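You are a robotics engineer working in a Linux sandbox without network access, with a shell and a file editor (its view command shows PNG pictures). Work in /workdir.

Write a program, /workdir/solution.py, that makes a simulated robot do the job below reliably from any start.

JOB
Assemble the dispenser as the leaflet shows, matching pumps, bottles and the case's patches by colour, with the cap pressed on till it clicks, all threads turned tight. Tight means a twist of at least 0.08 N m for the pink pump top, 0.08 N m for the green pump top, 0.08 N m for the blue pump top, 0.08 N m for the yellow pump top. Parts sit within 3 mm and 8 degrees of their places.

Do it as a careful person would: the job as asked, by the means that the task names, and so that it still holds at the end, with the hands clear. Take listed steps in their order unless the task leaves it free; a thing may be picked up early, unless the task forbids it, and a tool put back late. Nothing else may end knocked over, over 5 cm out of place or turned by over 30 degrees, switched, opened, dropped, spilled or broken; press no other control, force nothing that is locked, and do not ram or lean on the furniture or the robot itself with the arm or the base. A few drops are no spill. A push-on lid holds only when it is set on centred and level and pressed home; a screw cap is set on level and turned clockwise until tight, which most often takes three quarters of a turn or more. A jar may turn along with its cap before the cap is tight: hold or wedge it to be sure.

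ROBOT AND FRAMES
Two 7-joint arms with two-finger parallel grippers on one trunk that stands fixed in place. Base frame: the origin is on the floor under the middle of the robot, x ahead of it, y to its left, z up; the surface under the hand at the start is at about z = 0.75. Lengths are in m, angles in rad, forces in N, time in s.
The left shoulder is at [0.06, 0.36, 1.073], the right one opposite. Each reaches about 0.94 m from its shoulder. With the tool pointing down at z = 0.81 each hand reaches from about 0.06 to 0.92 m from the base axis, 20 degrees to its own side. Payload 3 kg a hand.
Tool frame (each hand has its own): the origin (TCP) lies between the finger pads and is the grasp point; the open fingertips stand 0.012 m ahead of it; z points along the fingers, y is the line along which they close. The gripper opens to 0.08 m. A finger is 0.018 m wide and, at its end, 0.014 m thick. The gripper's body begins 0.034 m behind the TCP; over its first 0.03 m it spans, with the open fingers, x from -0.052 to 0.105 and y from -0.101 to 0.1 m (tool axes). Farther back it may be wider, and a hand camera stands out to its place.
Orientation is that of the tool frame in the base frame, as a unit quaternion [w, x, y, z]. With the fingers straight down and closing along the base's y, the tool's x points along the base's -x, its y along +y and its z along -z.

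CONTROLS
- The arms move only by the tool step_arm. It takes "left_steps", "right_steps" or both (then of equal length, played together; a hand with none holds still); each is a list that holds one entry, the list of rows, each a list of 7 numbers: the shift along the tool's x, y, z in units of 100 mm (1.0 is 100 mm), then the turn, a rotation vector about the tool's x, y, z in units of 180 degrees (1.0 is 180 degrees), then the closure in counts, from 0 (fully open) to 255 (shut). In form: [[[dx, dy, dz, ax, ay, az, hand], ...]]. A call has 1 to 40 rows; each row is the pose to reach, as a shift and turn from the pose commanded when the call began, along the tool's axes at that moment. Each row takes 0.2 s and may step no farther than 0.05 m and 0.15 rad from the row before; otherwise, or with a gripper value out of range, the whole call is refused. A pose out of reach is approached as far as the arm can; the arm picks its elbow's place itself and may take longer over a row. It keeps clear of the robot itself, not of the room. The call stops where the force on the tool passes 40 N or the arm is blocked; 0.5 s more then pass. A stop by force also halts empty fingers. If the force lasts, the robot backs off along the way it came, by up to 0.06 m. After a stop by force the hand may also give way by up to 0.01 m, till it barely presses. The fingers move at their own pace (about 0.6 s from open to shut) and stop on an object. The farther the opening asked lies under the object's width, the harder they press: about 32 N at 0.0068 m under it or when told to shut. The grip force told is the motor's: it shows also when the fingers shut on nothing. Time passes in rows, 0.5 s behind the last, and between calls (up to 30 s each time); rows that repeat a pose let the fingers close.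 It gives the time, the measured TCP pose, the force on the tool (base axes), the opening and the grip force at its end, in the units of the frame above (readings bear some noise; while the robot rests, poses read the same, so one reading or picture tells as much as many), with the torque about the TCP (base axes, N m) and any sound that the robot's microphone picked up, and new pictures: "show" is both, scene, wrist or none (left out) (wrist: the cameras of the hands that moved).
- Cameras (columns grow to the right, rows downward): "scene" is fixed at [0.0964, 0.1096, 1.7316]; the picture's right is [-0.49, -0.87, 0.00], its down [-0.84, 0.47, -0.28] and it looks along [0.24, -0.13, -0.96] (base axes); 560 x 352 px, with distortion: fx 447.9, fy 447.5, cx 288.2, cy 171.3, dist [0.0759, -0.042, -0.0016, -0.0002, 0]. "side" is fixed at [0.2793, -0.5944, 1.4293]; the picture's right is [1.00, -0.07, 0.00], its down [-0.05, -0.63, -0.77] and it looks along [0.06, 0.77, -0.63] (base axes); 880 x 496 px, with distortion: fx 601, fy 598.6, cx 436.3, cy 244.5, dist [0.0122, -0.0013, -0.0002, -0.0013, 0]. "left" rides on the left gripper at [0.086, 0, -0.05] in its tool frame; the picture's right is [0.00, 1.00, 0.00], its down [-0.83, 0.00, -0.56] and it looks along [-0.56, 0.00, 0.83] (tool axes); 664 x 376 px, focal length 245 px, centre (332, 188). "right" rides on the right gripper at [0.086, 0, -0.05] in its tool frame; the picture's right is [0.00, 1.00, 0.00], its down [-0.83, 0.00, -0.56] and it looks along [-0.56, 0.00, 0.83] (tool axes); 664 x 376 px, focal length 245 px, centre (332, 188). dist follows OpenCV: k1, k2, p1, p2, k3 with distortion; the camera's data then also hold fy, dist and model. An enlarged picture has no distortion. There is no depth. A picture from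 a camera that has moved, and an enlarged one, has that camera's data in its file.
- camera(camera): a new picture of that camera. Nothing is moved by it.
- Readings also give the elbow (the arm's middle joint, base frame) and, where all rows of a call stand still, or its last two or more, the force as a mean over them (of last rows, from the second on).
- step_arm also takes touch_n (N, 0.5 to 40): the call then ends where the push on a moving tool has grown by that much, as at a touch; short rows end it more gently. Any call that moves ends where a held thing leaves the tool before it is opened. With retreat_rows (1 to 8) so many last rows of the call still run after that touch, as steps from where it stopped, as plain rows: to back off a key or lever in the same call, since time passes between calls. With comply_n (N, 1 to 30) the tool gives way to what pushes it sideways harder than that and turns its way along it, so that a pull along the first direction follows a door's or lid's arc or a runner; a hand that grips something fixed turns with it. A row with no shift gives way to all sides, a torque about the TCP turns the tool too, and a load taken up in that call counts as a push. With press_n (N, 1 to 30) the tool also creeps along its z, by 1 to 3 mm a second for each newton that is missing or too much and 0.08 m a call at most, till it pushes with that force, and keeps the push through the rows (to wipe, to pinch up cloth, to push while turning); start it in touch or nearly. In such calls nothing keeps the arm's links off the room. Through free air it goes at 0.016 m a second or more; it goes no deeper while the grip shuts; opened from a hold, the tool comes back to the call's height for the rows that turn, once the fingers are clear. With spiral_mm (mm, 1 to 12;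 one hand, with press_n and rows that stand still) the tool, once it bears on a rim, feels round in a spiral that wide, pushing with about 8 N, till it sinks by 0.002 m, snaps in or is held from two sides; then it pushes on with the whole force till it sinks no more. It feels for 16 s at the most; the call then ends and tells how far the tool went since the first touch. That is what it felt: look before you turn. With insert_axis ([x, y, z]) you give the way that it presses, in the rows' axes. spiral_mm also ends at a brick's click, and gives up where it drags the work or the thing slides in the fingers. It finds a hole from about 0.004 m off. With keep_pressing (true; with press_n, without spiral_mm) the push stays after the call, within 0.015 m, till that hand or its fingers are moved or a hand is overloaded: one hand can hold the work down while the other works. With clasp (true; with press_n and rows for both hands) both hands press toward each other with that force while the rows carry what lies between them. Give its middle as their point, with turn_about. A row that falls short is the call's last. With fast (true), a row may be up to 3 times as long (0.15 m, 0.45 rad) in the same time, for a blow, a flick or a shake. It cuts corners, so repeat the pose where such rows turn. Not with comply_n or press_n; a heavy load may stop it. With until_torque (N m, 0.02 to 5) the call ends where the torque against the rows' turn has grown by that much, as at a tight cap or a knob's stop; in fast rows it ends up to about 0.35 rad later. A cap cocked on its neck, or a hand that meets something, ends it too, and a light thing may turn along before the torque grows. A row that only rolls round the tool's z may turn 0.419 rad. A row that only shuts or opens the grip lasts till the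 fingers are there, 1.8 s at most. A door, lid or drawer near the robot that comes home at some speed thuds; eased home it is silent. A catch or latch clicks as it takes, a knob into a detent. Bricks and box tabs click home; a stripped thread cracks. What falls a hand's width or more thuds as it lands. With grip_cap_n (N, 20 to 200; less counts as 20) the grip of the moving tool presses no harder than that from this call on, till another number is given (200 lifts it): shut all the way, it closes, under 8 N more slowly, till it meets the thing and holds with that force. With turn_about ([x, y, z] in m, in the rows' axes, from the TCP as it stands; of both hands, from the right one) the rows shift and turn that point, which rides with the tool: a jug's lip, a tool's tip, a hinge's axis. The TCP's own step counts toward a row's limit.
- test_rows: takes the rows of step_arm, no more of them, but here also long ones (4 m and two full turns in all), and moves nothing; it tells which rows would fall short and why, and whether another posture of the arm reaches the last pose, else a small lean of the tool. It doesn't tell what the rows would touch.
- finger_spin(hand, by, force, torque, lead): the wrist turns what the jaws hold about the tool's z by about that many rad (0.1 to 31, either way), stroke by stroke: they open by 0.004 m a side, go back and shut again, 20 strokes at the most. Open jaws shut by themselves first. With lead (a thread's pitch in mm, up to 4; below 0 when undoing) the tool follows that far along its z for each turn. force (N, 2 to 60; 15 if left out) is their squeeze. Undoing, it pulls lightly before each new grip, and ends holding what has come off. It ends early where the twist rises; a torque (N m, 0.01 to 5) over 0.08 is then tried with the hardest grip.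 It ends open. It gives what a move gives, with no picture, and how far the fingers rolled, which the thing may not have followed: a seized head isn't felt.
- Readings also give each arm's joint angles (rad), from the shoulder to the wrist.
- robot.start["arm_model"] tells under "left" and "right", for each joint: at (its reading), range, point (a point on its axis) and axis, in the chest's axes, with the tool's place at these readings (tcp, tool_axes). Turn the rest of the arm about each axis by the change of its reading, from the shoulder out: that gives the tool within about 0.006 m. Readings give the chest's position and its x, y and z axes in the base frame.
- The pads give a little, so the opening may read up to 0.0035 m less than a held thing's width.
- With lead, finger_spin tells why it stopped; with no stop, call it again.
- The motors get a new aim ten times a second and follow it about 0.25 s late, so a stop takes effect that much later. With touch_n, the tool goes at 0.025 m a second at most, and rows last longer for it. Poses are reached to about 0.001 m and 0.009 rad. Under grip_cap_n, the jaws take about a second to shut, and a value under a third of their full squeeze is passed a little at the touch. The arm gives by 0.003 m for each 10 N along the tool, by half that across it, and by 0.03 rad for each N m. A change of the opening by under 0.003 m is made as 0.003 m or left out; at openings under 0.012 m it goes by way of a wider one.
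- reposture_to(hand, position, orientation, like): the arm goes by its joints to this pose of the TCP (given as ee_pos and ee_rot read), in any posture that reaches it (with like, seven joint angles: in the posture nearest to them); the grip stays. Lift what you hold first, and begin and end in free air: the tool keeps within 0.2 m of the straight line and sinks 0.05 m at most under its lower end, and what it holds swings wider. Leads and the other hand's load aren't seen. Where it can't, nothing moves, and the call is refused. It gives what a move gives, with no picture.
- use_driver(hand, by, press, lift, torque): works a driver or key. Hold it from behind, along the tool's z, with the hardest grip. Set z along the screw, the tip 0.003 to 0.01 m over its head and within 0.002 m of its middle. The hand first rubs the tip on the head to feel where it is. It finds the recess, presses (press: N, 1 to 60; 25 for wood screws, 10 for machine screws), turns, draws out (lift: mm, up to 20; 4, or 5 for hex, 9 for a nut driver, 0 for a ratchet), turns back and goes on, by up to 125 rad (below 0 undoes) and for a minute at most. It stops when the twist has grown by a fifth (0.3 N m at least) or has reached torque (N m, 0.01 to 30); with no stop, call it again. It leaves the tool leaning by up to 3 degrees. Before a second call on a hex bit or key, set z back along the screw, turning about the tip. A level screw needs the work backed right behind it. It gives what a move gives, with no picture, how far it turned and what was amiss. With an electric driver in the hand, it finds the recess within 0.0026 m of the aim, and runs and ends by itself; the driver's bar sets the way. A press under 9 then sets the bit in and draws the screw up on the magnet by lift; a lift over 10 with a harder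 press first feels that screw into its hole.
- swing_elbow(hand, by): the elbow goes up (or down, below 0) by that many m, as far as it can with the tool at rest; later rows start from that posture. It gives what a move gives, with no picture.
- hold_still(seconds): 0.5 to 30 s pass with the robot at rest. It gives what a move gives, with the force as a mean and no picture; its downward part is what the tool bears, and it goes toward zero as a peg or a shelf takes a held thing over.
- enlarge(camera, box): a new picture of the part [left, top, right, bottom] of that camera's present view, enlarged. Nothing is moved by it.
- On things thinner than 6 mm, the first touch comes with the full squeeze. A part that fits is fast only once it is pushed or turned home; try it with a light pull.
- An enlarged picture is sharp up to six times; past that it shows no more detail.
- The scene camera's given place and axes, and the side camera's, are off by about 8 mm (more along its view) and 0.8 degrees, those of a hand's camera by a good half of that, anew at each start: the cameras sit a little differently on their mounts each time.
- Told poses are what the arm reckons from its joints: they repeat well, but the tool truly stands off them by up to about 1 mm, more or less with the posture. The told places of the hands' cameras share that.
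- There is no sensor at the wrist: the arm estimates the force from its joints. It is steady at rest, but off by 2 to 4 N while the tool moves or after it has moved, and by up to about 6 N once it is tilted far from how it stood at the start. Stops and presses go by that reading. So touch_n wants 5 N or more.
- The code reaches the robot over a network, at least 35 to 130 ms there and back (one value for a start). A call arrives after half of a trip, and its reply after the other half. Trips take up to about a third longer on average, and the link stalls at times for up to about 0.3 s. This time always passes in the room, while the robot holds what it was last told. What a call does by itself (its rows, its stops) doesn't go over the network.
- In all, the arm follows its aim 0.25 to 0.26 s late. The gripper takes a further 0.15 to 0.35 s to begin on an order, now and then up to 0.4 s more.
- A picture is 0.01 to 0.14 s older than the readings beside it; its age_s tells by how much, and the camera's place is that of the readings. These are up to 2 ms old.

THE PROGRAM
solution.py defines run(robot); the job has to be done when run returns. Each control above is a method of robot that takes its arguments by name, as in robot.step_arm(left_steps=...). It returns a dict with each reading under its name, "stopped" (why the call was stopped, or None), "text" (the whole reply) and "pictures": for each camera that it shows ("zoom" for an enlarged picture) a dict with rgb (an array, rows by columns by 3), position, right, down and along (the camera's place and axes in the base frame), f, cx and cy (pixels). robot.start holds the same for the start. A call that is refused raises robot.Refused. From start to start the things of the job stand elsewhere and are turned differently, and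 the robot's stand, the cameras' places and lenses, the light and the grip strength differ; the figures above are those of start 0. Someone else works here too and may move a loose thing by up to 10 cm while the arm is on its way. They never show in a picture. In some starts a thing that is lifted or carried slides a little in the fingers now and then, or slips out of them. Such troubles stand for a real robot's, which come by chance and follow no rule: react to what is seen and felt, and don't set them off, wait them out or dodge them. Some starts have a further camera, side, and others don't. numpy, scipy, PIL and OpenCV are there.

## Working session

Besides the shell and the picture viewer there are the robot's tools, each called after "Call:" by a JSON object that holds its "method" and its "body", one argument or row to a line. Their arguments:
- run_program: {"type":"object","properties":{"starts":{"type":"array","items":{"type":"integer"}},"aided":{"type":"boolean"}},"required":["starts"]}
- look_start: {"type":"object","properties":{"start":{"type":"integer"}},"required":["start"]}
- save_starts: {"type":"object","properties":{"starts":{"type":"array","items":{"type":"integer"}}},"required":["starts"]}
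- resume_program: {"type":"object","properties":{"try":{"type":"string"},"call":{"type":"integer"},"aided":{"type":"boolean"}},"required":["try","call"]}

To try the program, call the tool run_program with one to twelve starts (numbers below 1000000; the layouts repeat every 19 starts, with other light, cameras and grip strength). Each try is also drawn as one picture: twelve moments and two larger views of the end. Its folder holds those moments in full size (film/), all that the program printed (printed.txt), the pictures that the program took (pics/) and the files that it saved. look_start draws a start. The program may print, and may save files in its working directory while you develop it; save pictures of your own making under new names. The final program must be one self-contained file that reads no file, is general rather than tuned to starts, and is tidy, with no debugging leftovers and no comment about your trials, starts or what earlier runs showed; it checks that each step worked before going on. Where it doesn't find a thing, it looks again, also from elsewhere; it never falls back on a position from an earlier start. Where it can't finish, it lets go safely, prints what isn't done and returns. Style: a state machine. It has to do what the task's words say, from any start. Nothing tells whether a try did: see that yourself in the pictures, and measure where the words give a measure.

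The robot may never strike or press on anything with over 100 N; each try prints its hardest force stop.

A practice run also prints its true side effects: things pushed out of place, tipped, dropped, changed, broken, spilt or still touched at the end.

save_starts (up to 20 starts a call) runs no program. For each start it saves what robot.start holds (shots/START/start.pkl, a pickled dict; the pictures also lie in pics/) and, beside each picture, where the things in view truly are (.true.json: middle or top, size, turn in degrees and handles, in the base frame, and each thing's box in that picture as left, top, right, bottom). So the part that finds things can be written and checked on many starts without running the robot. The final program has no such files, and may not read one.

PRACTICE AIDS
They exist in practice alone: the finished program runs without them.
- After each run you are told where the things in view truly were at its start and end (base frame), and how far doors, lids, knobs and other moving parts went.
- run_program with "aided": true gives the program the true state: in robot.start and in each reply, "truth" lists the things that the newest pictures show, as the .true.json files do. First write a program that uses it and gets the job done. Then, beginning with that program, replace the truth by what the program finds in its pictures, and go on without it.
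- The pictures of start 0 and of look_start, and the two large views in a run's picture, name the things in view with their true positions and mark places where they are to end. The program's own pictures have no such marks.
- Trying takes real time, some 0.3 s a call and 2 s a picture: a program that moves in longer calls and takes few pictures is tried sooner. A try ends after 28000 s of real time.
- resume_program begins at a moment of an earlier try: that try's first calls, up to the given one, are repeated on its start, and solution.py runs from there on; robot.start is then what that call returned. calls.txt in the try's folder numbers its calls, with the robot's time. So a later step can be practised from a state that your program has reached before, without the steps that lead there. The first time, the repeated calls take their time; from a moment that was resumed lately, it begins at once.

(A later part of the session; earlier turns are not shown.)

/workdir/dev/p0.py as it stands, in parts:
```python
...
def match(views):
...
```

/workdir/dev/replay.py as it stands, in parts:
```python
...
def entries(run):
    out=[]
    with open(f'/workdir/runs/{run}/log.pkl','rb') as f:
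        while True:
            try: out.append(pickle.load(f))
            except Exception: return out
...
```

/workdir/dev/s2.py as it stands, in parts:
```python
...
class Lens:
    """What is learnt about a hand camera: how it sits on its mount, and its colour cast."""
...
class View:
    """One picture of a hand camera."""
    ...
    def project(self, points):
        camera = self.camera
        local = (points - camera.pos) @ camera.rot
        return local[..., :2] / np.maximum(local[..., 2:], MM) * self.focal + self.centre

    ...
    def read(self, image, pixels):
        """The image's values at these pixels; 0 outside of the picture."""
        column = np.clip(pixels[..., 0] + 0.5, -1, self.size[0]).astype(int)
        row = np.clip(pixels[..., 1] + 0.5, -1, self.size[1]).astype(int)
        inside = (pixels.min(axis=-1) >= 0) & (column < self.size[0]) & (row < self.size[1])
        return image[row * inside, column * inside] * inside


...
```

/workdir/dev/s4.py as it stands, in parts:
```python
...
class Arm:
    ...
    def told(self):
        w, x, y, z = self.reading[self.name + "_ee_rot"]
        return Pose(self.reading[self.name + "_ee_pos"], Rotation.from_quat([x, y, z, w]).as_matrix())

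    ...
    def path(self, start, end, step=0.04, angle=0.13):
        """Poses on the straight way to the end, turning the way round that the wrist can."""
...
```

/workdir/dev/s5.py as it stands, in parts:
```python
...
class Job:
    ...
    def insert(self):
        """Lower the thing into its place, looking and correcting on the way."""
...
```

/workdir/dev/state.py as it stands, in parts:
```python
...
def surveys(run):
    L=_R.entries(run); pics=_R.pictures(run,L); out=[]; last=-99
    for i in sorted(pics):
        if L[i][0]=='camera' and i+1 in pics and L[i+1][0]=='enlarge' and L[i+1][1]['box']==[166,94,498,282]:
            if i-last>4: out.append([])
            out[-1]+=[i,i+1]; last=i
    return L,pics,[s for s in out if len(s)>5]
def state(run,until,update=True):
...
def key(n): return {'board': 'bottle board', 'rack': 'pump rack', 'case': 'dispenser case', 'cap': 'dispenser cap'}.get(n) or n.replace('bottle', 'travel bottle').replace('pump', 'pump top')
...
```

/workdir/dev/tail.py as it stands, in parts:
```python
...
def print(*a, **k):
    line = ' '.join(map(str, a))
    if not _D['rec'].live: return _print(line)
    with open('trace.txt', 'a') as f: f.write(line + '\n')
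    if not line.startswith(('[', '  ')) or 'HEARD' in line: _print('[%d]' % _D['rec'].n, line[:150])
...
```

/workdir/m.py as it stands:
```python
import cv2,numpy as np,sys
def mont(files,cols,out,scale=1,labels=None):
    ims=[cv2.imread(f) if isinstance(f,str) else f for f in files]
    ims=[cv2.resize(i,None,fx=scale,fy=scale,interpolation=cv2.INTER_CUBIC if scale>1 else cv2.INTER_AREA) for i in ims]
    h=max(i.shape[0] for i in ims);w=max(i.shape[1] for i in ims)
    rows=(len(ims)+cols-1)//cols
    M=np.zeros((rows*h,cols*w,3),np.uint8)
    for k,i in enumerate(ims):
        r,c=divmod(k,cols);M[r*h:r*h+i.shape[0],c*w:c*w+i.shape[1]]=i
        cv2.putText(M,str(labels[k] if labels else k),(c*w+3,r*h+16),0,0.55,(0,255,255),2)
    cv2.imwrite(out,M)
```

Call:
{"method": "run_program", "body": {
  "starts": [114,116,119,128],
  "aided": true
}}

```text
start 114: the program ran to its end; ended at 719 s after 445 calls; force stops 0; side effects: dp cap on the floor; picture: runs/021_start114/film.png
truly, at the start (base frame, m): dispenser case middle [0.423, 0.054, 0.78], turned -96.0 degrees; pink travel bottle middle [0.406, 0.194, 0.806], turned -101.0 degrees; green travel bottle middle [0.426, 0.3, 0.806], turned -101.0 degrees; blue travel bottle middle [0.427, 0.125, 0.806], turned 100.0 degrees; yellow travel bottle middle [0.416, 0.247, 0.806], turned -101.0 degrees; pink pump top middle [0.379, -0.102, 0.819], turned -93.0 degrees; green pump top middle [0.374, -0.21, 0.819], turned -93.0 degrees; blue pump top middle [0.381, -0.048, 0.819], turned -93.0 degrees; yellow pump top middle [0.376, -0.156, 0.819], turned -93.0 degrees; dispenser cap middle [0.32, 0.217, 0.796], turned -120.0 degrees; crumpled tissue middle [0.672, 0.369, 0.757],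 its own corners [[0.605, 0.382, 0.76], [0.658, 0.305, 0.758], [0.738, 0.349, 0.756], [0.703, 0.436, 0.755]], 74% lying open; dispenser leaflet middle [0.596, 0.068, 0.883], turned -88.0 degrees; hand soap pump middle [0.776, -0.136, 0.937], slid to -0.0 (shut 0.0, open 0.013); USB plug middle [0.816, 0.296, 0.758], turned 82.0 degrees; pump rack middle [0.378, -0.129, 0.794], turned -93.0 degrees; hair tie middle [0.735, 0.465, 0.752]
truly, at the end (base frame, m): dispenser case middle [0.423, 0.055, 0.78], turned -97.0 degrees; pink travel bottle middle [0.406, 0.194, 0.806], turned -101.0 degrees; green travel bottle middle [0.426, 0.3, 0.806], turned -101.0 degrees; blue travel bottle middle [0.395, 0.141, 0.806], turned -11.0 degrees; yellow travel bottle middle [0.438, 0.066, 0.797], turned 173.0 degrees; pink pump top middle [0.398, 0.026, 0.82], turned -54.0 degrees; green pump top middle [0.405, -0.006, 0.801], turned -109.0 degrees; blue pump top middle [0.431, 0.121, 0.764], turned -86.0 degrees; yellow pump top middle [0.438, 0.067, 0.813], turned -171.0 degrees; dispenser cap middle [-0.302, 0.933, 0.029], turned 26.0 degrees
truly, parts that move: hand soap pump slides from 0 (shut) to 13 (open) mm: -0 at the start, -0 to -0 on the way, -0 at the end; right desk drawer slides from 0 (shut) to 350 (open) mm: 0 at the start, 0 to 0 on the way, 0 at the end; left desk drawer slides from 0 (shut) to 350 (open) mm: 0 at the start, 0 to 0 on the way, 0 at the end
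[54] DROP yellow pump row 13 of 24
[56] Setback (move the yellow pump): the left arm was stopped: the held thing left the tool
[174] DROP blue pump row 21 of 24
[175]       HEARD thud call 175
[176] Setback (move the blue pump): the left arm was stopped: the held thing left the tool
[190] Setback (move the blue pump): there is no way to get at the blue pump
[204] Setback (move the blue pump): there is no way to get at the blue pump
[221] SKIP move the blue pump
[232] DROP pink pump row 7 of 24
[234] Setback (move the pink pump): the left arm was stopped: the held thing left the tool
[257] Setback (move the pink pump): the pink pump is not where it was
[278] Setback (move the pink pump): the pink pump is not where it was
[298] SKIP move the pink pump
[309] DROP green pump row 7 of 24
[310]       HEARD thud call 310
[311] Setback (move the green pump): the left arm was stopped: the held thing left the tool
[328] Setback (move the green pump): the green pump is not to be seen
[354] Setback (move the green pump): the green pump is not where it was
[371] SKIP move the green pump
[383] DROP cap row 5 of 10
[384]       HEARD thud call 384
[385] Setback (move the cap to the case): the left arm was stopped: the held thing left the tool
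[403]       HEARD thud, thud call 403
[405] Setback (move the cap to the case): the cap is not to be seen
[424] Setback (move the cap to the case): the cap is not where it was
[444] SKIP move the cap to the case
[445] Not done: the blue pump is not screwed tight; the pink pump is not screwed tight; the green pump is not screwed tight; the cap is not pressed on.
[445] END calls 445 t=719 r=1137

start 116: the program ran to its end; ended at 973 s after 585 calls; force stops 1, the hardest at 48 N; side effects: dp blue pump on the floor; picture: runs/021_start116/film.png
truly, at the start (base frame, m): dispenser case middle [0.436, 0.008, 0.78], turned -63.0 degrees; pink travel bottle middle [0.41, 0.154, 0.806], turned -98.0 degrees; green travel bottle middle [0.511, 0.255, 0.762], turned 176.0 degrees; blue travel bottle middle [0.372, 0.085, 0.806], turned -153.0 degrees; yellow travel bottle middle [0.417, 0.207, 0.806], turned -98.0 degrees; pink pump top middle [0.406, -0.152, 0.819], turned -84.0 degrees; green pump top middle [0.417, -0.26, 0.819], turned -84.0 degrees; blue pump top middle [0.401, -0.099, 0.819], turned -84.0 degrees; yellow pump top middle [0.412, -0.206, 0.819], turned -84.0 degrees; dispenser cap middle [0.313, 0.164, 0.796], turned 8.0 degrees; hand soap pump middle [0.776, -0.186, 0.937], slid to -0.0 (shut 0.0, open 0.013); hand soap bottle collar middle [0.784, -0.193, 0.836], turned -132.0 degrees; pump rack middle [0.409, -0.179, 0.794], turned -84.0 degrees; crumpled tissue middle [0.672, 0.319, 0.757], its own corners [[0.605, 0.332, 0.76], [0.658, 0.255, 0.758], [0.738, 0.299, 0.756], [0.703, 0.386, 0.755]], 74% lying open; hand soap bottle middle [0.784, -0.193, 0.828], turned -132.0 degrees; dispenser leaflet middle [0.6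, 0.022, 0.883], turned -89.0 degrees
truly, at the end (base frame, m): dispenser case middle [0.437, 0.009, 0.78], turned -62.0 degrees; pink travel bottle middle [0.42, 0.015, 0.797], turned -62.0 degrees; green travel bottle middle [0.431, -0.008, 0.797], turned 28.0 degrees; blue travel bottle middle [0.401, 0.101, 0.806], turned 82.0 degrees; yellow travel bottle middle [0.417, 0.207, 0.806], turned -98.0 degrees; pink pump top middle [0.419, 0.015, 0.813], turned -48.0 degrees; green pump top middle [0.431, -0.009, 0.813], turned -62.0 degrees; blue pump top middle [0.966, -0.229, 0.01], turned 77.0 degrees; yellow pump top middle [0.445, 0.104, 0.763], turned 119.0 degrees; dispenser cap middle [0.437, 0.009, 0.835], turned 28.0 degrees; dispenser leaflet middle [0.6, 0.022, 0.883], turned -89.0 degrees; pump rack middle [0.417, -0.201, 0.794], turned -84.0 degrees; bottle board middle [0.373, 0.186, 0.763], turned -98.0 degrees
truly, parts that move: hand soap pump slides from 0 (shut) to 13 (open) mm: -0 at the start, -0 to -0 on the way, -0 at the end; right desk drawer slides from 0 (shut) to 350 (open) mm: 0 at the start, 0 to 0 on the way, 0 at the end
[54] DROP yellow pump row 14 of 24
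[55]       HEARD thud call 55
[56] Setback (move the yellow pump): the left arm was stopped: the held thing left the tool
[73] Setback (move the yellow pump): there is no way to get at the yellow pump
[87] Setback (move the yellow pump): there is no way to get at the yellow pump
[104] SKIP move the yellow pump
[115] DROP blue pump row 14 of 17
[117]       HEARD thud, thud call 117
[117] Setback (move the blue pump): the left arm was stopped: the held thing left the tool
[136] Setback (move the blue pump): the blue pump is not to be seen
[157] Setback (move the blue pump): the blue pump is not where it was
[177] SKIP move the blue pump
[188] DROP pink pump row 2 of 17
[190] Setback (move the pink pump): the left arm was stopped: the held thing left the tool
[210] Setback (move the pink pump): there is no way to get at the pink pump
[400] Setback (move the green pump): the green pump is not where it was
[491] DROP cap row 2 of 11
[493] Setback (move the cap to the case): the left arm was stopped: the held thing left the tool
[531]       HEARD snap call 531
[548] Setback (move the cap to the case): the case is not where it was
[558] Setback (move the cap to the case): the case is not to be seen
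[584] SKIP move the cap to the case
[585] Not done: the yellow pump is not screwed tight; the blue pump is not screwed tight.
[585] END calls 585 t=973 r=1792

start 119: the program ran to its end; ended at 863 s after 510 calls; force stops 4, the hardest at 40 N; side effects: none; picture: runs/021_start119/film.png
truly, at the start (base frame, m): dispenser case middle [0.383, 0.093, 0.78], turned -104.0 degrees; pink travel bottle middle [0.387, 0.241, 0.806], turned -100.0 degrees; green travel bottle middle [0.445, 0.43, 0.762], turned -106.0 degrees; blue travel bottle middle [0.377, 0.188, 0.806], turned -100.0 degrees; yellow travel bottle middle [0.396, 0.295, 0.806], turned -100.0 degrees; pink pump top middle [0.353, -0.075, 0.819], turned -99.0 degrees; green pump top middle [0.337, -0.182, 0.819], turned -99.0 degrees; blue pump top middle [0.361, -0.022, 0.819], turned -99.0 degrees; yellow pump top middle [0.345, -0.129, 0.819], turned -99.0 degrees; dispenser cap middle [0.328, 0.366, 0.796], turned 169.0 degrees; hand soap pump middle [0.726, -0.086, 0.937], slid to -0.0 (shut 0.0, open 0.013); hand soap bottle collar middle [0.734, -0.093, 0.836], turned -132.0 degrees; crumpled tissue middle [0.622, 0.419, 0.757], its own corners [[0.555, 0.432, 0.76], [0.608, 0.355, 0.758], [0.688, 0.399, 0.756], [0.653, 0.486, 0.755]], 74% lying open; hair tie middle [0.685, 0.515, 0.752]; hair tie crimp middle [0.683, 0.53, 0.752], turned 134.0 degrees; hand soap bottle middle [0.734, -0.093, 0.828], turned -132.0 degrees
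truly, at the end (base frame, m): dispenser case middle [0.348, 0.069, 0.78], turned -71.0 degrees; pink travel bottle middle [0.386, 0.241, 0.806], turned -101.0 degrees; green travel bottle middle [0.445, 0.43, 0.762], turned -106.0 degrees; blue travel bottle middle [0.365, 0.061, 0.797], turned -161.0 degrees; yellow travel bottle middle [0.357, 0.086, 0.797], turned -71.0 degrees; pink pump top middle [0.393, 0.535, 0.76], turned -180.0 degrees; green pump top middle [0.337, -0.183, 0.819], turned -99.0 degrees; blue pump top middle [0.365, 0.062, 0.813], turned -156.0 degrees; yellow pump top middle [0.356, 0.086, 0.813], turned -53.0 degrees; dispenser cap middle [0.328, 0.366, 0.796], turned 169.0 degrees
truly, parts that move: hand soap pump slides from 0 (shut) to 13 (open) mm: -0 at the start, -0 to -0 on the way, -0 at the end; sprayer button slides from 0 (shut) to 4 (open) mm: -0 at the start, -0 to -0 on the way, -0 at the end; right desk drawer slides from 0 (shut) to 350 (open) mm: 0 at the start, 0 to 0 on the way, 0 at the end; left desk drawer slides from 0 (shut) to 350 (open) mm: 0 at the start, 0 to 0 on the way, 0 at the end
[32] DROP yellow pump row 13 of 24
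[33]       HEARD thud call 33
[34] Setback (move the yellow pump): the left arm was stopped: the held thing left the tool
[119] DROP blue pump row 4 of 24
[120]       HEARD thud call 120
[121] Setback (move the blue pump): the left arm was stopped: the held thing left the tool
[165] Setback (move the blue pump): the fingertips are not on the blue pump
[324] DROP pink pump row 16 of 23
[325]       HEARD thud call 325
[326] Setback (move the pink pump): the left arm was stopped: the held thing left the tool
[472] Setback (move the pink pump): the pink pump is not where it was
[510] Not done: the pink pump is not screwed tight; the pink bottle is not in the case; the green pump is not screwed tight; the green bottle is not in the 
[510] END calls 510 t=863 r=1363

start 128: the program ran to its end; ended at 1124 s after 632 calls; force stops 0; side effects: dp pink pump on the floor; picture: runs/021_start128/film.png
truly, at the start (base frame, m): dispenser case middle [0.377, -0.037, 0.78], turned -61.0 degrees; pink travel bottle middle [0.385, 0.113, 0.806], turned -99.0 degrees; green travel bottle middle [0.403, 0.22, 0.806], turned -99.0 degrees; blue travel bottle middle [0.413, 0.063, 0.806], turned 112.0 degrees; yellow travel bottle middle [0.394, 0.167, 0.806], turned -99.0 degrees; pink pump top middle [0.329, -0.227, 0.819], turned -94.0 degrees; green pump top middle [0.322, -0.334, 0.819], turned -94.0 degrees; blue pump top middle [0.332, -0.173, 0.819], turned -94.0 degrees; yellow pump top middle [0.325, -0.28, 0.819], turned -94.0 degrees; dispenser cap middle [0.25, 0.115, 0.794], turned 111.0 degrees; hand soap pump middle [0.726, -0.236, 0.937], slid to -0.0 (shut 0.0, open 0.013); hand soap bottle collar middle [0.734, -0.243, 0.836], turned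 -132.0 degrees; hand soap bottle middle [0.734, -0.243, 0.828], turned -132.0 degrees; cooling lotion bottle middle [0.733, -0.15, 0.788], turned -82.0 degrees; dispenser leaflet middle [0.56, -0.082, 0.883], turned -90.0 degrees; bottle board middle [0.35, 0.147, 0.763], turned -99.0 degrees
truly, at the end (base frame, m): dispenser case middle [0.393, -0.051, 0.78], turned -70.0 degrees; pink travel bottle middle [0.386, 0.118, 0.808], turned -101.0 degrees; green travel bottle middle [0.405, 0.219, 0.806], turned -101.0 degrees; blue travel bottle middle [0.409, -0.059, 0.797], turned 21.0 degrees; yellow travel bottle middle [0.4, -0.034, 0.797], turned -160.0 degrees; pink pump top middle [0.143, 0.197, 0.01], turned 16.0 degrees; green pump top middle [0.439, 0.046, 0.76], turned 162.0 degrees; blue pump top middle [0.409, -0.058, 0.813], turned -179.0 degrees; yellow pump top middle [0.401, -0.034, 0.813], turned 78.0 degrees; dispenser cap middle [0.393, -0.051, 0.835], turned -160.0 degrees
truly, parts that move: hand soap pump slides from 0 (shut) to 13 (open) mm: -0 at the start, -0 to -0 on the way, -0 at the end; sprayer button slides from 0 (shut) to 4 (open) mm: -0 at the start, -0 to -0 on the way, -0 at the end; right desk drawer slides from 0 (shut) to 350 (open) mm: 0 at the start, 0 to 0 on the way, -0 at the end; left desk drawer slides from 0 (shut) to 350 (open) mm: 0 at the start, 0 to 0 on the way, 0 at the end
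[55] DROP yellow pump row 18 of 24
[56]       HEARD thud call 56
[57] Setback (move the yellow pump): the left arm was stopped: the held thing left the tool
[86] Setback (move the yellow pump): the hand was stopped on its way down
[197] DROP blue pump row 12 of 16
[198]       HEARD thud call 198
[199] Setback (move the blue pump): the left arm was stopped: the held thing left the tool
[394] DROP pink pump row 6 of 16
[395]       HEARD thud call 395
[396] Setback (move the pink pump): the left arm was stopped: the held thing left the tool
[397]       HEARD thud call 397
[417] Setback (move the pink pump): the pink pump is not where it was
[437] Setback (move the pink pump): the pink pump is not to be seen
[457] SKIP move the pink pump
[468] DROP green pump row 10 of 17
[469]       HEARD thud call 469
[470] Setback (move the green pump): the left arm was stopped: the held thing left the tool
[487] Setback (move the green pump): there is no way to get at the green pump
[504] Setback (move the green pump): there is no way to get at the green pump
[524] SKIP move the green pump
[538] DROP cap row 6 of 11
[539]       HEARD thud call 539
[540] Setback (move the cap to the case): the left arm was stopped: the held thing left the tool
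[584]       HEARD snap call 584
[593] Setback (move the cap to the case): the cap is not where it was
[614] Setback (move the cap to the case): the cap is not where it was
[631] SKIP move the cap to the case
[632] Not done: the pink pump is not screwed tight; the green pump is not screwed tight.
[632] END calls 632 t=1124 r=1883
```

```bash
cd /workdir; cat > t8.py <<'EOF'
import sys,re,pickle
sys.path.insert(0,'/workdir/dev'); from replay import entries
run,a,b=sys.argv[1],int(sys.argv[2]),int(sys.argv[3]); on=False; st=''
for l in open(f'/workdir/runs/{run}/trace.txt'):
    m=re.match(r'\[(\d+) t=(\d+).*\] (\w+): (.*)',l)
    if m: on=a<=int(m[1])<=b; st=m[3]
    if not on or (m and st in('decide','recover','grip','release','insert','check')) or l.startswith('    settle'): continue
    if l.startswith('     ') and 'HEARD' not in l and not any(k in l for k in sys.argv[4:]): continue
    print(re.sub(r' r=\d+','',re.sub(r'\s+',' ',l))[:135])
EOF
cp t8.py dev/tr.py; python3 - <<'EOF'
import sys; sys.path.insert(0,'/workdir/dev'); from replay import entries
for run in ('021_start116','021_start119'):
    for i,(n,k,e) in enumerate(entries(run)):
        if not isinstance(e,str) and e.get('stopped') and 'force' in e['stopped'] and 'touch_n' not in k: print(run,i,n,{a:b for a,b in k.items() if 'steps' not in a},e['stopped'][:90],e['left_ee_pos'])
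EOF
python3 dev/tr.py 021_start119 326 510 'pink pump' | grep -v "measure\|feel" | head -60
```

```text
021_start116 236 step_arm {'press_n': 7} stopped in row 23 (left hand): the force on the tool passed its limit at 48 N (the reading [0.3367, 0.0016, 0.7664]
021_start119 192 step_arm {'press_n': 7} stopped in row 13 (left hand): the force on the tool passed its limit at 40 N (the reading [0.2806, 0.0785, 0.7646]
021_start119 217 step_arm {'press_n': 7} stopped in row 3 (left hand): the force on the tool passed its limit at 40 N (the readings [0.2709, 0.0288, 0.7804]
021_start119 454 step_arm {'press_n': 7} stopped in row 4 (left hand): the force on the tool passed its limit at 40 N (the readings [0.2349, 0.1445, 0.7801]
[328 t=599] survey: move the pink pump 
 pink pump [0.3223 0.1968 0.7726] y135 t90.2 ERR [-0.8 -1.4 0.6] yaw -0 tilt 90 
 not reachable row 3, 4, 5, 6, 7, 8, 9, 10, 11, 12 (row 3: the arm would meet the robot's body; short by 0.044 m and 0.349 rad; another
 not reachable row 3, 4, 5, 6, 7, 8, 9, 10, 11, 12, 13 (row 3: the arm would meet the robot's body; short by 0.044 m and 0.349 rad; ano
 not reachable row 3, 4, 5, 6, 7, 8, 9, 10, 11, 12 (row 3: the arm would meet the robot's body; short by 0.044 m and 0.349 rad; another
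 not reachable row 3, 4, 5, 6, 7, 8, 9, 10, 11 (row 3: the arm would meet the robot's body; short by 0.044 m and 0.349 rad; another pos
 not reachable row 3, 4, 5, 6, 7, 8, 9, 10, 11 (row 3: the arm would meet the robot's body; short by 0.044 m and 0.349 rad; another pos
 not reachable row 3, 4, 5, 6, 7, 8, 9, 10, 11 (row 3: the arm would meet the robot's body; short by 0.044 m and 0.349 rad; another pos
 not reachable row 3, 4, 5, 6, 7, 8, 9, 10, 11, 12 (row 3: the arm would meet the robot's body; short by 0.044 m and 0.349 rad; another
 not reachable row 3, 4, 5, 6, 7, 8, 9, 10, 11 (row 3: the arm would meet the robot's body; short by 0.044 m and 0.349 rad; another pos
[352 t=611] approach: move the pink pump 
 grasp [-0.0226 0.0034 0.0129] yaw -16 lean 10 w 0.000 
[358 t=632] drag: move the pink pump 
 not reachable row 4, 5, 6, 7, 8, 9, 11, 12, 13, 14 (row 4: joint 4 at its end (1 is at the shoulder); short by 0.003 m and 0.262 rad; 
 not reachable row 4, 5, 6, 7, 8, 9, 12, 13, 14 (row 4: joint 4 at its end (1 is at the shoulder); short by 0.003 m and 0.262 rad; anot
 not reachable row 4, 5, 6, 7, 8, 9, 11, 12, 13, 14 (row 4: joint 4 at its end (1 is at the shoulder); short by 0.003 m and 0.262 rad; 
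 not reachable row 4, 5, 6, 7, 8, 9, 11, 12, 13, 14 (row 4: joint 4 at its end (1 is at the shoulder); short by 0.003 m and 0.262 rad; 
 not reachable row 4, 5, 6, 7, 8, 9, 10, 11 (row 4: joint 4 at its end (1 is at the shoulder); short by 0.003 m and 0.262 rad; another 
 not reachable row 4, 5, 6, 7, 8, 9, 10, 11 (row 4: joint 4 at its end (1 is at the shoulder); short by 0.003 m and 0.262 rad; another 
 not reachable row 4, 5, 6, 7, 8, 9, 10, 11 (row 4: joint 4 at its end (1 is at the shoulder); short by 0.003 m and 0.262 rad; another 
 not reachable row 4, 5, 6, 7, 8, 9, 11, 12, 13 (row 4: joint 4 at its end (1 is at the shoulder); short by 0.003 m and 0.262 rad; anot
[372 t=639] approach: move the pink pump 
 grasp [-0.0226 0.0034 0.0129] yaw -194 lean 9 w 0.000 
[378 t=654] drag: move the pink pump 
[384 t=661] approach: move the pink pump 
 grasp [-0.0226 0.0034 0.0129] yaw -19 lean 14 w 0.000 
[390 t=674] drag: move the pink pump 
[395 t=684] unwind: move the pink pump 
[398 t=692] approach: move the pink pump 
 grasp [-0.0236 0.0023 0.0109] yaw -15 lean 20 w 0.000 
[404 t=701] drag: move the pink pump 
[410 t=707] approach: move the pink pump 
 grasp [-0.0236 0.0023 0.0109] yaw -13 lean 20 w 0.000 
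[415 t=715] drag: move the pink pump 
[421 t=722] approach: move the pink pump 
 grasp [-0.02 -0.0049 0.0319] yaw -88 lean 11 w 0.000 
[426 t=732] drag: move the pink pump 
[432 t=740] approach: move the pink pump 
 grasp [-0.0236 0.0012 0.0114] yaw -14 lean 17 w 0.000 
[438 t=752] drag: move the pink pump 
[443 t=760] unwind: move the pink pump 
[446 t=767] approach: move the pink pump 
 grasp [-0.0216 -0.0005 0.029 ] yaw -36 lean 28 w 0.000 
[452 t=776] drag: move the pink pump 
[458 t=782] approach: move the pink pump 
 grasp [-0.0216 -0. 0.029 ] yaw -22 lean 28 w 0.000 
[463 t=790] drag: move the pink pump 
[469 t=796] approach: move the pink pump 
 grasp [-0.0065 0. 0.01 ] yaw -14 lean 22 w 0.019 
Setback (move the pink pump): the pink pump is not where it was 
[474 t=805] survey: move the pink pump 
 pink pump [0.2647 0.1336 0.7591] y153 t90.4 ERR [-0.7 -1.6 -0.7] yaw 179 tilt 90 
[490 t=818] approach: move the pink pump 
 grasp [-0.009 0. 0.01 ] yaw -26 lean 11 w 0.019 
[499 t=845] carry: move the pink pump 
 goal [0.3916 0.5534 0.7597] yaw -90 lean 11 w 0.0185 
 load q 0.9 0.88 in hand [-11.8 -0.3 7.2] [0.2641 0.1336 0.8272] y154 t90.2 ERR [-1.3 -0.5 1.3] yaw 180 tilt 90 
 load q 0.86 0.81 in hand [-11.9 -0.3 7.6] [0.393 0.5526 0.7788] y90 t89.5 ERR [-1.2 0.1 2.7] yaw -177 tilt 86 
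[509 t=859] give_up: move the pink pump 
Not done: the pink pump is not screwed tight; the pink bottle is not in the case; the green pump is not screwed tight; the green bottle
```

```bash
cd /workdir; cat > t8.py <<'EOF'
exec(open('/workdir/dev/state.py').read())
ims=[];lab=[]
for run,call,name in [('114',56,'yellow pump'),('114',176,'blue pump'),('114',234,'pink pump'),('114',311,'green pump'),('114',385,'cap'),('116',56,'yellow pump'),('116',190,'pink pump'),('116',493,'cap'),('119',34,'yellow pump'),('119',121,'blue pump'),('119',326,'pink pump'),('128',57,'yellow pump'),('128',199,'blue pump'),('128',470,'green pump'),('128',540,'cap')]:
    L,P,S=surveys('021_start'+run); s=[x for x in S if x[0]>call][0]; tr=None
    for i in s:
        for x in L[i][2].get('truth') or []:
            if x['name']==key(name): tr=tr or x
    if tr is None: print(run,name,'no truth'); continue
    best=None
    for i in s:
        v=View(dict(list(L[i][2]['pictures'].values())[0],rgb=cv2.imread(P[i])[...,::-1].copy()),Lens(),0.036); px=v.project(np.array(tr['centre'])); h=0.085*v.focal/np.linalg.norm(v.told.pos-tr['centre'])
        sc=min(px.min(),(v.size-px).min(),h*0.8)+h*0.2-0.3*abs(px[1]-150)*(v.focal<300)
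        if best is None or sc>best[0]: best=(sc,v,px,h)
    _,v,px,h=best; k=140/h; ims.append(cv2.warpAffine(np.clip(v.rgb[...,::-1]*1.25,0,255).astype(np.uint8),np.array([[k,0,140-px[0]*k],[0,k,140-px[1]*k]]),(280,280))); lab.append(run+' '+name+' t%d'%tr['tilt'])
mont(ims,5,'v1.png',1,lab)
EOF
export OMP_NUM_THREADS=1 OPENBLAS_NUM_THREADS=1; python3 t8.py
```

```text
(no output)
```

View /workdir/v1.png

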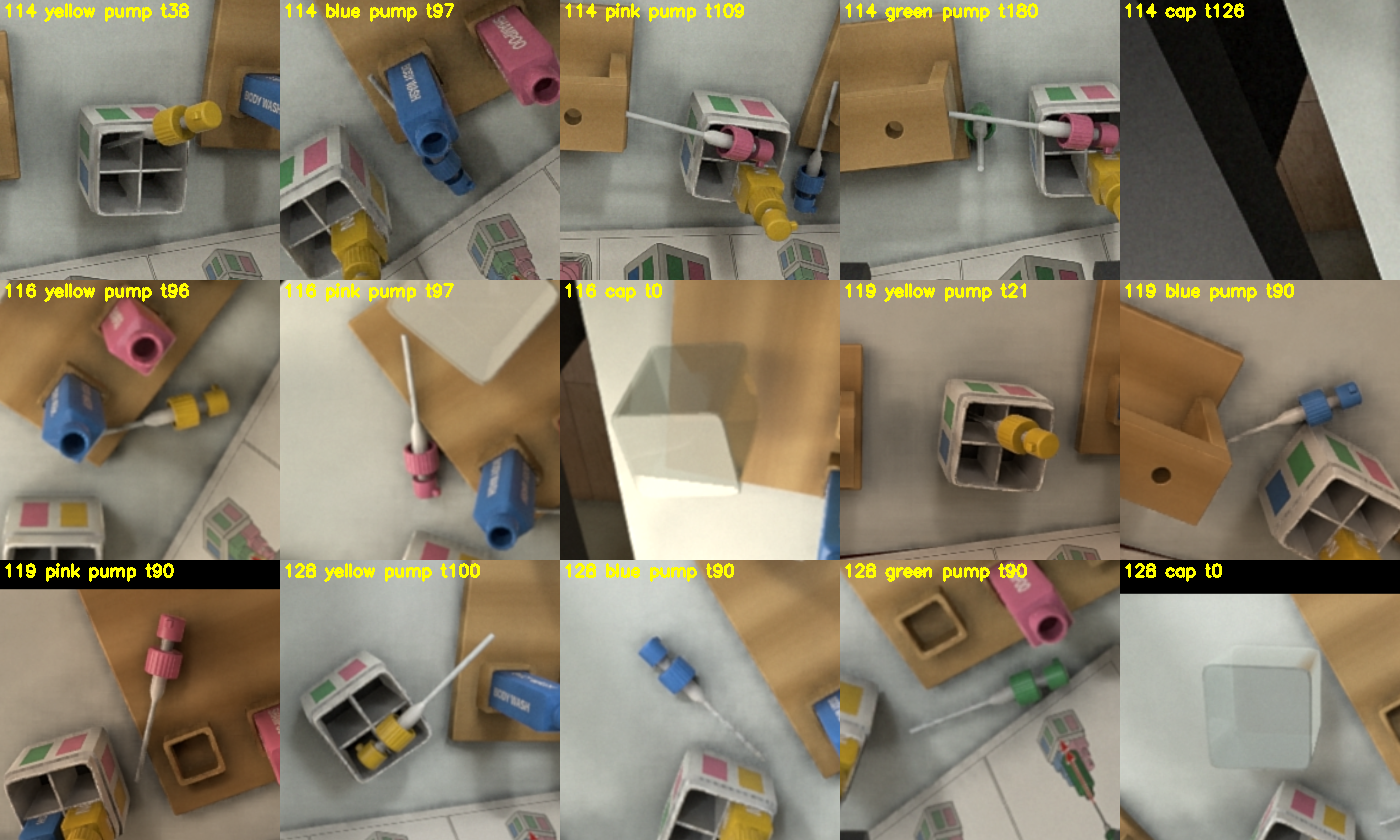

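```bash
cd /workdir; python3 - <<'EOF'
import sys,numpy as np; sys.path.insert(0,'/workdir/dev'); from replay import entries
for run in ('019_start56','021_start116','021_start119','021_start128'):
    L=entries(run)
    for i,(n,k,e) in enumerate(L):
        if not isinstance(e,str) and 'press_n' in k:
            p=L[i-1][2]; r=np.array(k['left_steps'][0]); nm=[x['name'] for x in L[i+2][2].get('truth',[]) if x.get('tilt',0)>60 and ('pump top' in x['name'] or 'travel' in x['name'])]
            def c(j,s):
                for m in range(j,j+8*s,s):
                    for x in L[m][2].get('truth') or []:
                        if x['name'] in nm: yield x['name'],np.array(x['centre'])
            a,b=dict(list(c(i-1,-1))[::-1]),dict(list(c(i+2,1))[::-1])
            print(run[4:],i,'from',p['left_ee_pos'],'F',p['left_wrist_force'],'went',(np.subtract(e['left_ee_pos'],p['left_ee_pos'])*1000).round(),'of %.0f'%(np.linalg.norm(r[-1,:3])*100),'thing',[((b[x]-a[x])*1000).round()[:2].tolist() for x in a if x in b and np.linalg.norm(b[x]-a[x])>0.002],(e['stopped'] or '')[60:210])
EOF
python3 dev/tr.py 021_start116 493 585 ' cap ' | grep -v "feel" | head -50;
```

```text
start56 30 from [0.4801, 0.1263, 0.7855] F [-0.7, -0.6, -0.2] went [-20. -35.  -0.] of 40 thing [[-18.0, -34.0]] 
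start116 236 from [0.3652, 0.062, 0.7852] F [-0.7, 0.7, 1.2] went [-29. -60. -19.] of 100 thing [[-6.0, -24.0]] its limit at 48 N (the readings are from after the stop); the commanded pose is now the measured one
start116 248 from [0.3553, 0.0363, 0.7822] F [-0.3, 0.8, 1.6] went [-61. -35. -18.] of 71 thing [[-11.0, -6.0]] 
start116 260 from [0.3403, 0.0269, 0.7821] F [-1.1, -0.2, -0.5] went [-28. -29.  -1.] of 40 thing [[-17.0, -18.0]] 
start116 350 from [0.4823, 0.2679, 0.7859] F [-0.1, 0.2, 0.2] went [-0. 70. -0.] of 69 thing [[-2.0, 64.0]] 
start119 141 from [0.3228, 0.0856, 0.7813] F [-0.2, -0.2, 2.6] went [-43.  34. -16.] of 70 thing [[-6.0, -2.0]] 
start119 153 from [0.3202, 0.0901, 0.7793] F [-0.1, 1.2, 0.8] went [-58.  35.  -8.] of 69 thing [[14.0, 1.0]] 
start119 192 from [0.3159, 0.0655, 0.7816] F [1.0, -0.6, -0.3] went [-35.  13. -17.] of 99 thing [[1.0, -6.0]] its limit at 40 N (the readings are from after the stop); the commanded pose is now the measured one
start119 205 from [0.3303, 0.0569, 0.781] F [-1.3, 0.1, 0.7] went [-101.    4.  -14.] of 101 thing [[-73.0, -47.0]] 
start119 217 from [0.2714, 0.0291, 0.7805] F [0.0, -0.6, -0.2] went [-1. -0. -0.] of 19 thing [[1.0, -1.0]] ts limit at 40 N (the readings are from after the stop); the commanded pose is now the measured one
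start119 228 from [0.2655, 0.0287, 0.7812] F [-0.3, -0.5, 0.3] went [-19. -10.  -4.] of 21 thing [[-8.0, -8.0]] 
start119 360 from [0.31, 0.2058, 0.7949] F [-0.9, -2.5, -0.8] went [-17.  10.  -2.] of 19 thing [[-3.0, 3.0]] 
start119 380 from [0.3109, 0.2092, 0.7951] F [-0.3, -1.2, -1.7] went [-21.   4.  -3.] of 21 thing [[-11.0, -10.0]] 
start119 392 from [0.3015, 0.1975, 0.7955] F [-0.6, -0.2, -1.2] went [-83. -66. -31.] of 102 thing [[-14.0, -11.0]] 
start119 406 from [0.2843, 0.1858, 0.7961] F [-1.2, 0.4, -0.5] went [-13. -14.  -1.] of 20 thing [[-6.0, -6.0]] 
start119 417 from [0.2787, 0.1791, 0.7958] F [-0.8, 0.4, 0.6] went [-19.   5.  -2.] of 20 thing [] 
start119 428 from [0.2694, 0.1975, 0.7913] F [0.1, -0.2, 0.5] went [-46. -48. -12.] of 68 thing [[-20.0, -26.0]] 
start119 440 from [0.2541, 0.1502, 0.7841] F [-1.8, -0.5, -0.2] went [-11. -36.  -2.] of 38 thing [[-1.0, -8.0]] 
start119 454 from [0.2361, 0.1449, 0.7812] F [-2.6, 0.6, -1.2] went [-1. -0. -1.] of 20 thing [] ts limit at 40 N (the readings are from after the stop); the commanded pose is now the measured one
start119 465 from [0.2374, 0.144, 0.7815] F [-1.4, -0.7, 0.5] went [-10. -16.  -2.] of 20 thing [] 
start128 224 from [0.2813, 0.0006, 0.781] F [-0.3, -1.1, -0.2] went [-52. -28. -17.] of 70 thing [[3.0, 10.0]] 
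start128 236 from [0.3016, 0.0084, 0.7816] F [-0.7, -2.0, -0.2] went [-49. -50.  -8.] of 70 thing [[-26.0, -5.0]] 
start128 248 from [0.2738, 0.0093, 0.7818] F [-1.5, -1.0, 0.6] went [-49. -50. -13.] of 71 thing [[-16.0, -1.0]] 
start128 261 from [0.2583, 0.0127, 0.7817] F [-1.0, 0.2, 2.4] went [-33. -61. -15.] of 70 thing [[-2.0, -6.0]] 
start128 274 from [0.2547, 0.0158, 0.7827] F [-0.8, 0.7, 2.0] went [  7. -35.  -2.] of 37 thing [[7.0, -1.0]] 
start128 286 from [0.26, 0.013, 0.7828] F [-0.7, -0.6, 1.0] went [ -2. -40.  -2.] of 41 thing [[0.0, -11.0]] 
start128 298 from [0.2639, -0.0061, 0.7816] F [-1.5, -0.2, -0.1] went [ 11. -39.  -2.] of 40 thing [[1.0, -32.0]] 
[495 t=835] survey: move the cap to the case 
 cap [0.3128 0.1625 0.762 ] y8 t0.0 ERR [-0.2 0.5 0.5] yaw 0 tilt 0 
[511 t=846] approach: move the cap to the case 
 grasp [0. 0. 0.054] yaw 8 lean 0 w 0.058 
 measure cap q 0.95 moved [-0.5 0.5 0. ] [0.3123 0.163 0.762 ] y8 t0.0 ERR [-0.7 1. 0.5] yaw 0 tilt 0 
 measure cap q 0.95 moved [ 0. -0. 0.] [0.3124 0.1629 0.762 ] y8 t0.0 ERR [-0.6 0.9 0.5] yaw 0 tilt 0 
[520 t=877] carry: move the cap to the case 
 goal [0.437 0.0087 0.8 ] yaw 28 lean 0 w 0.0574 
 load q 0.87 0.87 in hand [-0.7 -0.3 54.3] [0.3131 0.1624 0.7816] y8 t0.9 ERR [0.6 0.3 0.1] yaw 0 tilt 0 
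 load q 0.87 0.88 in hand [ 0. -0.1 53.7] [0.4368 0.0084 0.8706] y28 t1.4 ERR [0.6 0.6 0.1] yaw 1 tilt 1 
 measure case q 0.71 moved [ 0.3 -0.7 0. ] [0.4373 0.008 0.75 ] y27 t0.0 ERR [ 0.3 -1. 0. ] yaw -1 tilt 0 
 measure case q 1.07 moved [0. 1. 0.] [0.4373 0.009 0.75 ] y28 t0.0 ERR [0.3 0. 0. ] yaw -0 tilt 0 
[530 t=890] press: move the cap to the case 
 HEARD snap call 531 
 measure cap q 0.78 moved [ 0.2 -0.3 -1.4] [0.4375 0.0087 0.7986] y28 t1.4 ERR [ 1.3 1. -2. ] yaw -0 tilt 0 
[535 t=895] approach: move the cap to the case 
 grasp [0. 0. 0.054] yaw 28 lean 1 w 0.058 
 measure cap q 0.77 moved [-0.1 0. -0. ] [0.4374 0.0087 0.7985] y28 t1.5 ERR [ 1.2 1.1 -2. ] yaw -0 tilt 0 
 measure cap q 0.71 moved [-0.2 0. 0.9] [0.4373 0.0087 0.7994] y28 t1.2 ERR [ 0.9 1.1 -1.1] yaw -0 tilt 0 
[543 t=904] carry: move the cap to the case 
 goal [0.4373 0.009 0.8 ] yaw 28 lean 0 w 0.0574 
 load q 0.71 0.82 in hand [ 0.8 -0. 53.3] [0.4369 0.0083 0.8751] y28 t1.5 ERR [ 0.7 0.7 -0.5] yaw -0 tilt 0 
 load q 0.8 0.84 in hand [ 0.9 0. 53.3] [0.4372 0.0095 0.8701] y28 t0.2 ERR [ 1.3 0.6 -0.4] yaw -0 tilt 1 
 measure case q 0.20 moved [ 3.4 -0.2 0. ] [0.4407 0.0088 0.75 ] y28 t0.0 ERR [ 3.7 -0.2 -70. ] yaw -0 tilt 1 
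Setback (move the cap to the case): the case is not where it was 
[549 t=912] survey: move the cap to the case 
 cap [0.3889 0.4528 1.1077] y-95 t6.9 ERR [ 0.3 -0.1 -0. ] yaw 0 tilt 8 
Setback (move the cap to the case): the case is not to be seen 
[559 t=930] survey: move the cap to the case 
 cap [0.478 0.4613 1.1063] y-115 t4.7 ERR [ 0. -0. -0.4] yaw -0 tilt 6 
[574 t=944] put_back: move the cap to the case 
[574 t=944] carry: move the cap to the case 
 goal [0.4373 0.0087 0.7994] yaw 28 lean 1 w 0.0574 
 load q 0.38 0.88 in hand [-0.3 -0.1 53.6] [0.477 0.4602 1.126 ] y-115 t6.4 ERR [-0.4 -0.3 -0.7] yaw 0 tilt 6 
 load q 0.88 0.84 in hand [ 0.6 -0. 53.3] [0.4379 0.0097 0.8198] y27 t2.8 ERR [ 1.3 0.6 -0.7] yaw -1 tilt 1 
 measure cap q 0.81 moved [-0.1 0.4 -0.6] [0.4372 0.0092 0.7988] y28 t1.4 ERR [ 0.9 0.6 -1.7] yaw 0 tilt 0 
SKIP move the cap to the case 
[584 t=970] give_up: move the cap to the case 
Not done: the yellow pump is not screwed tight; the blue pump is not screwed tight. 
END calls 585 t=973 
```

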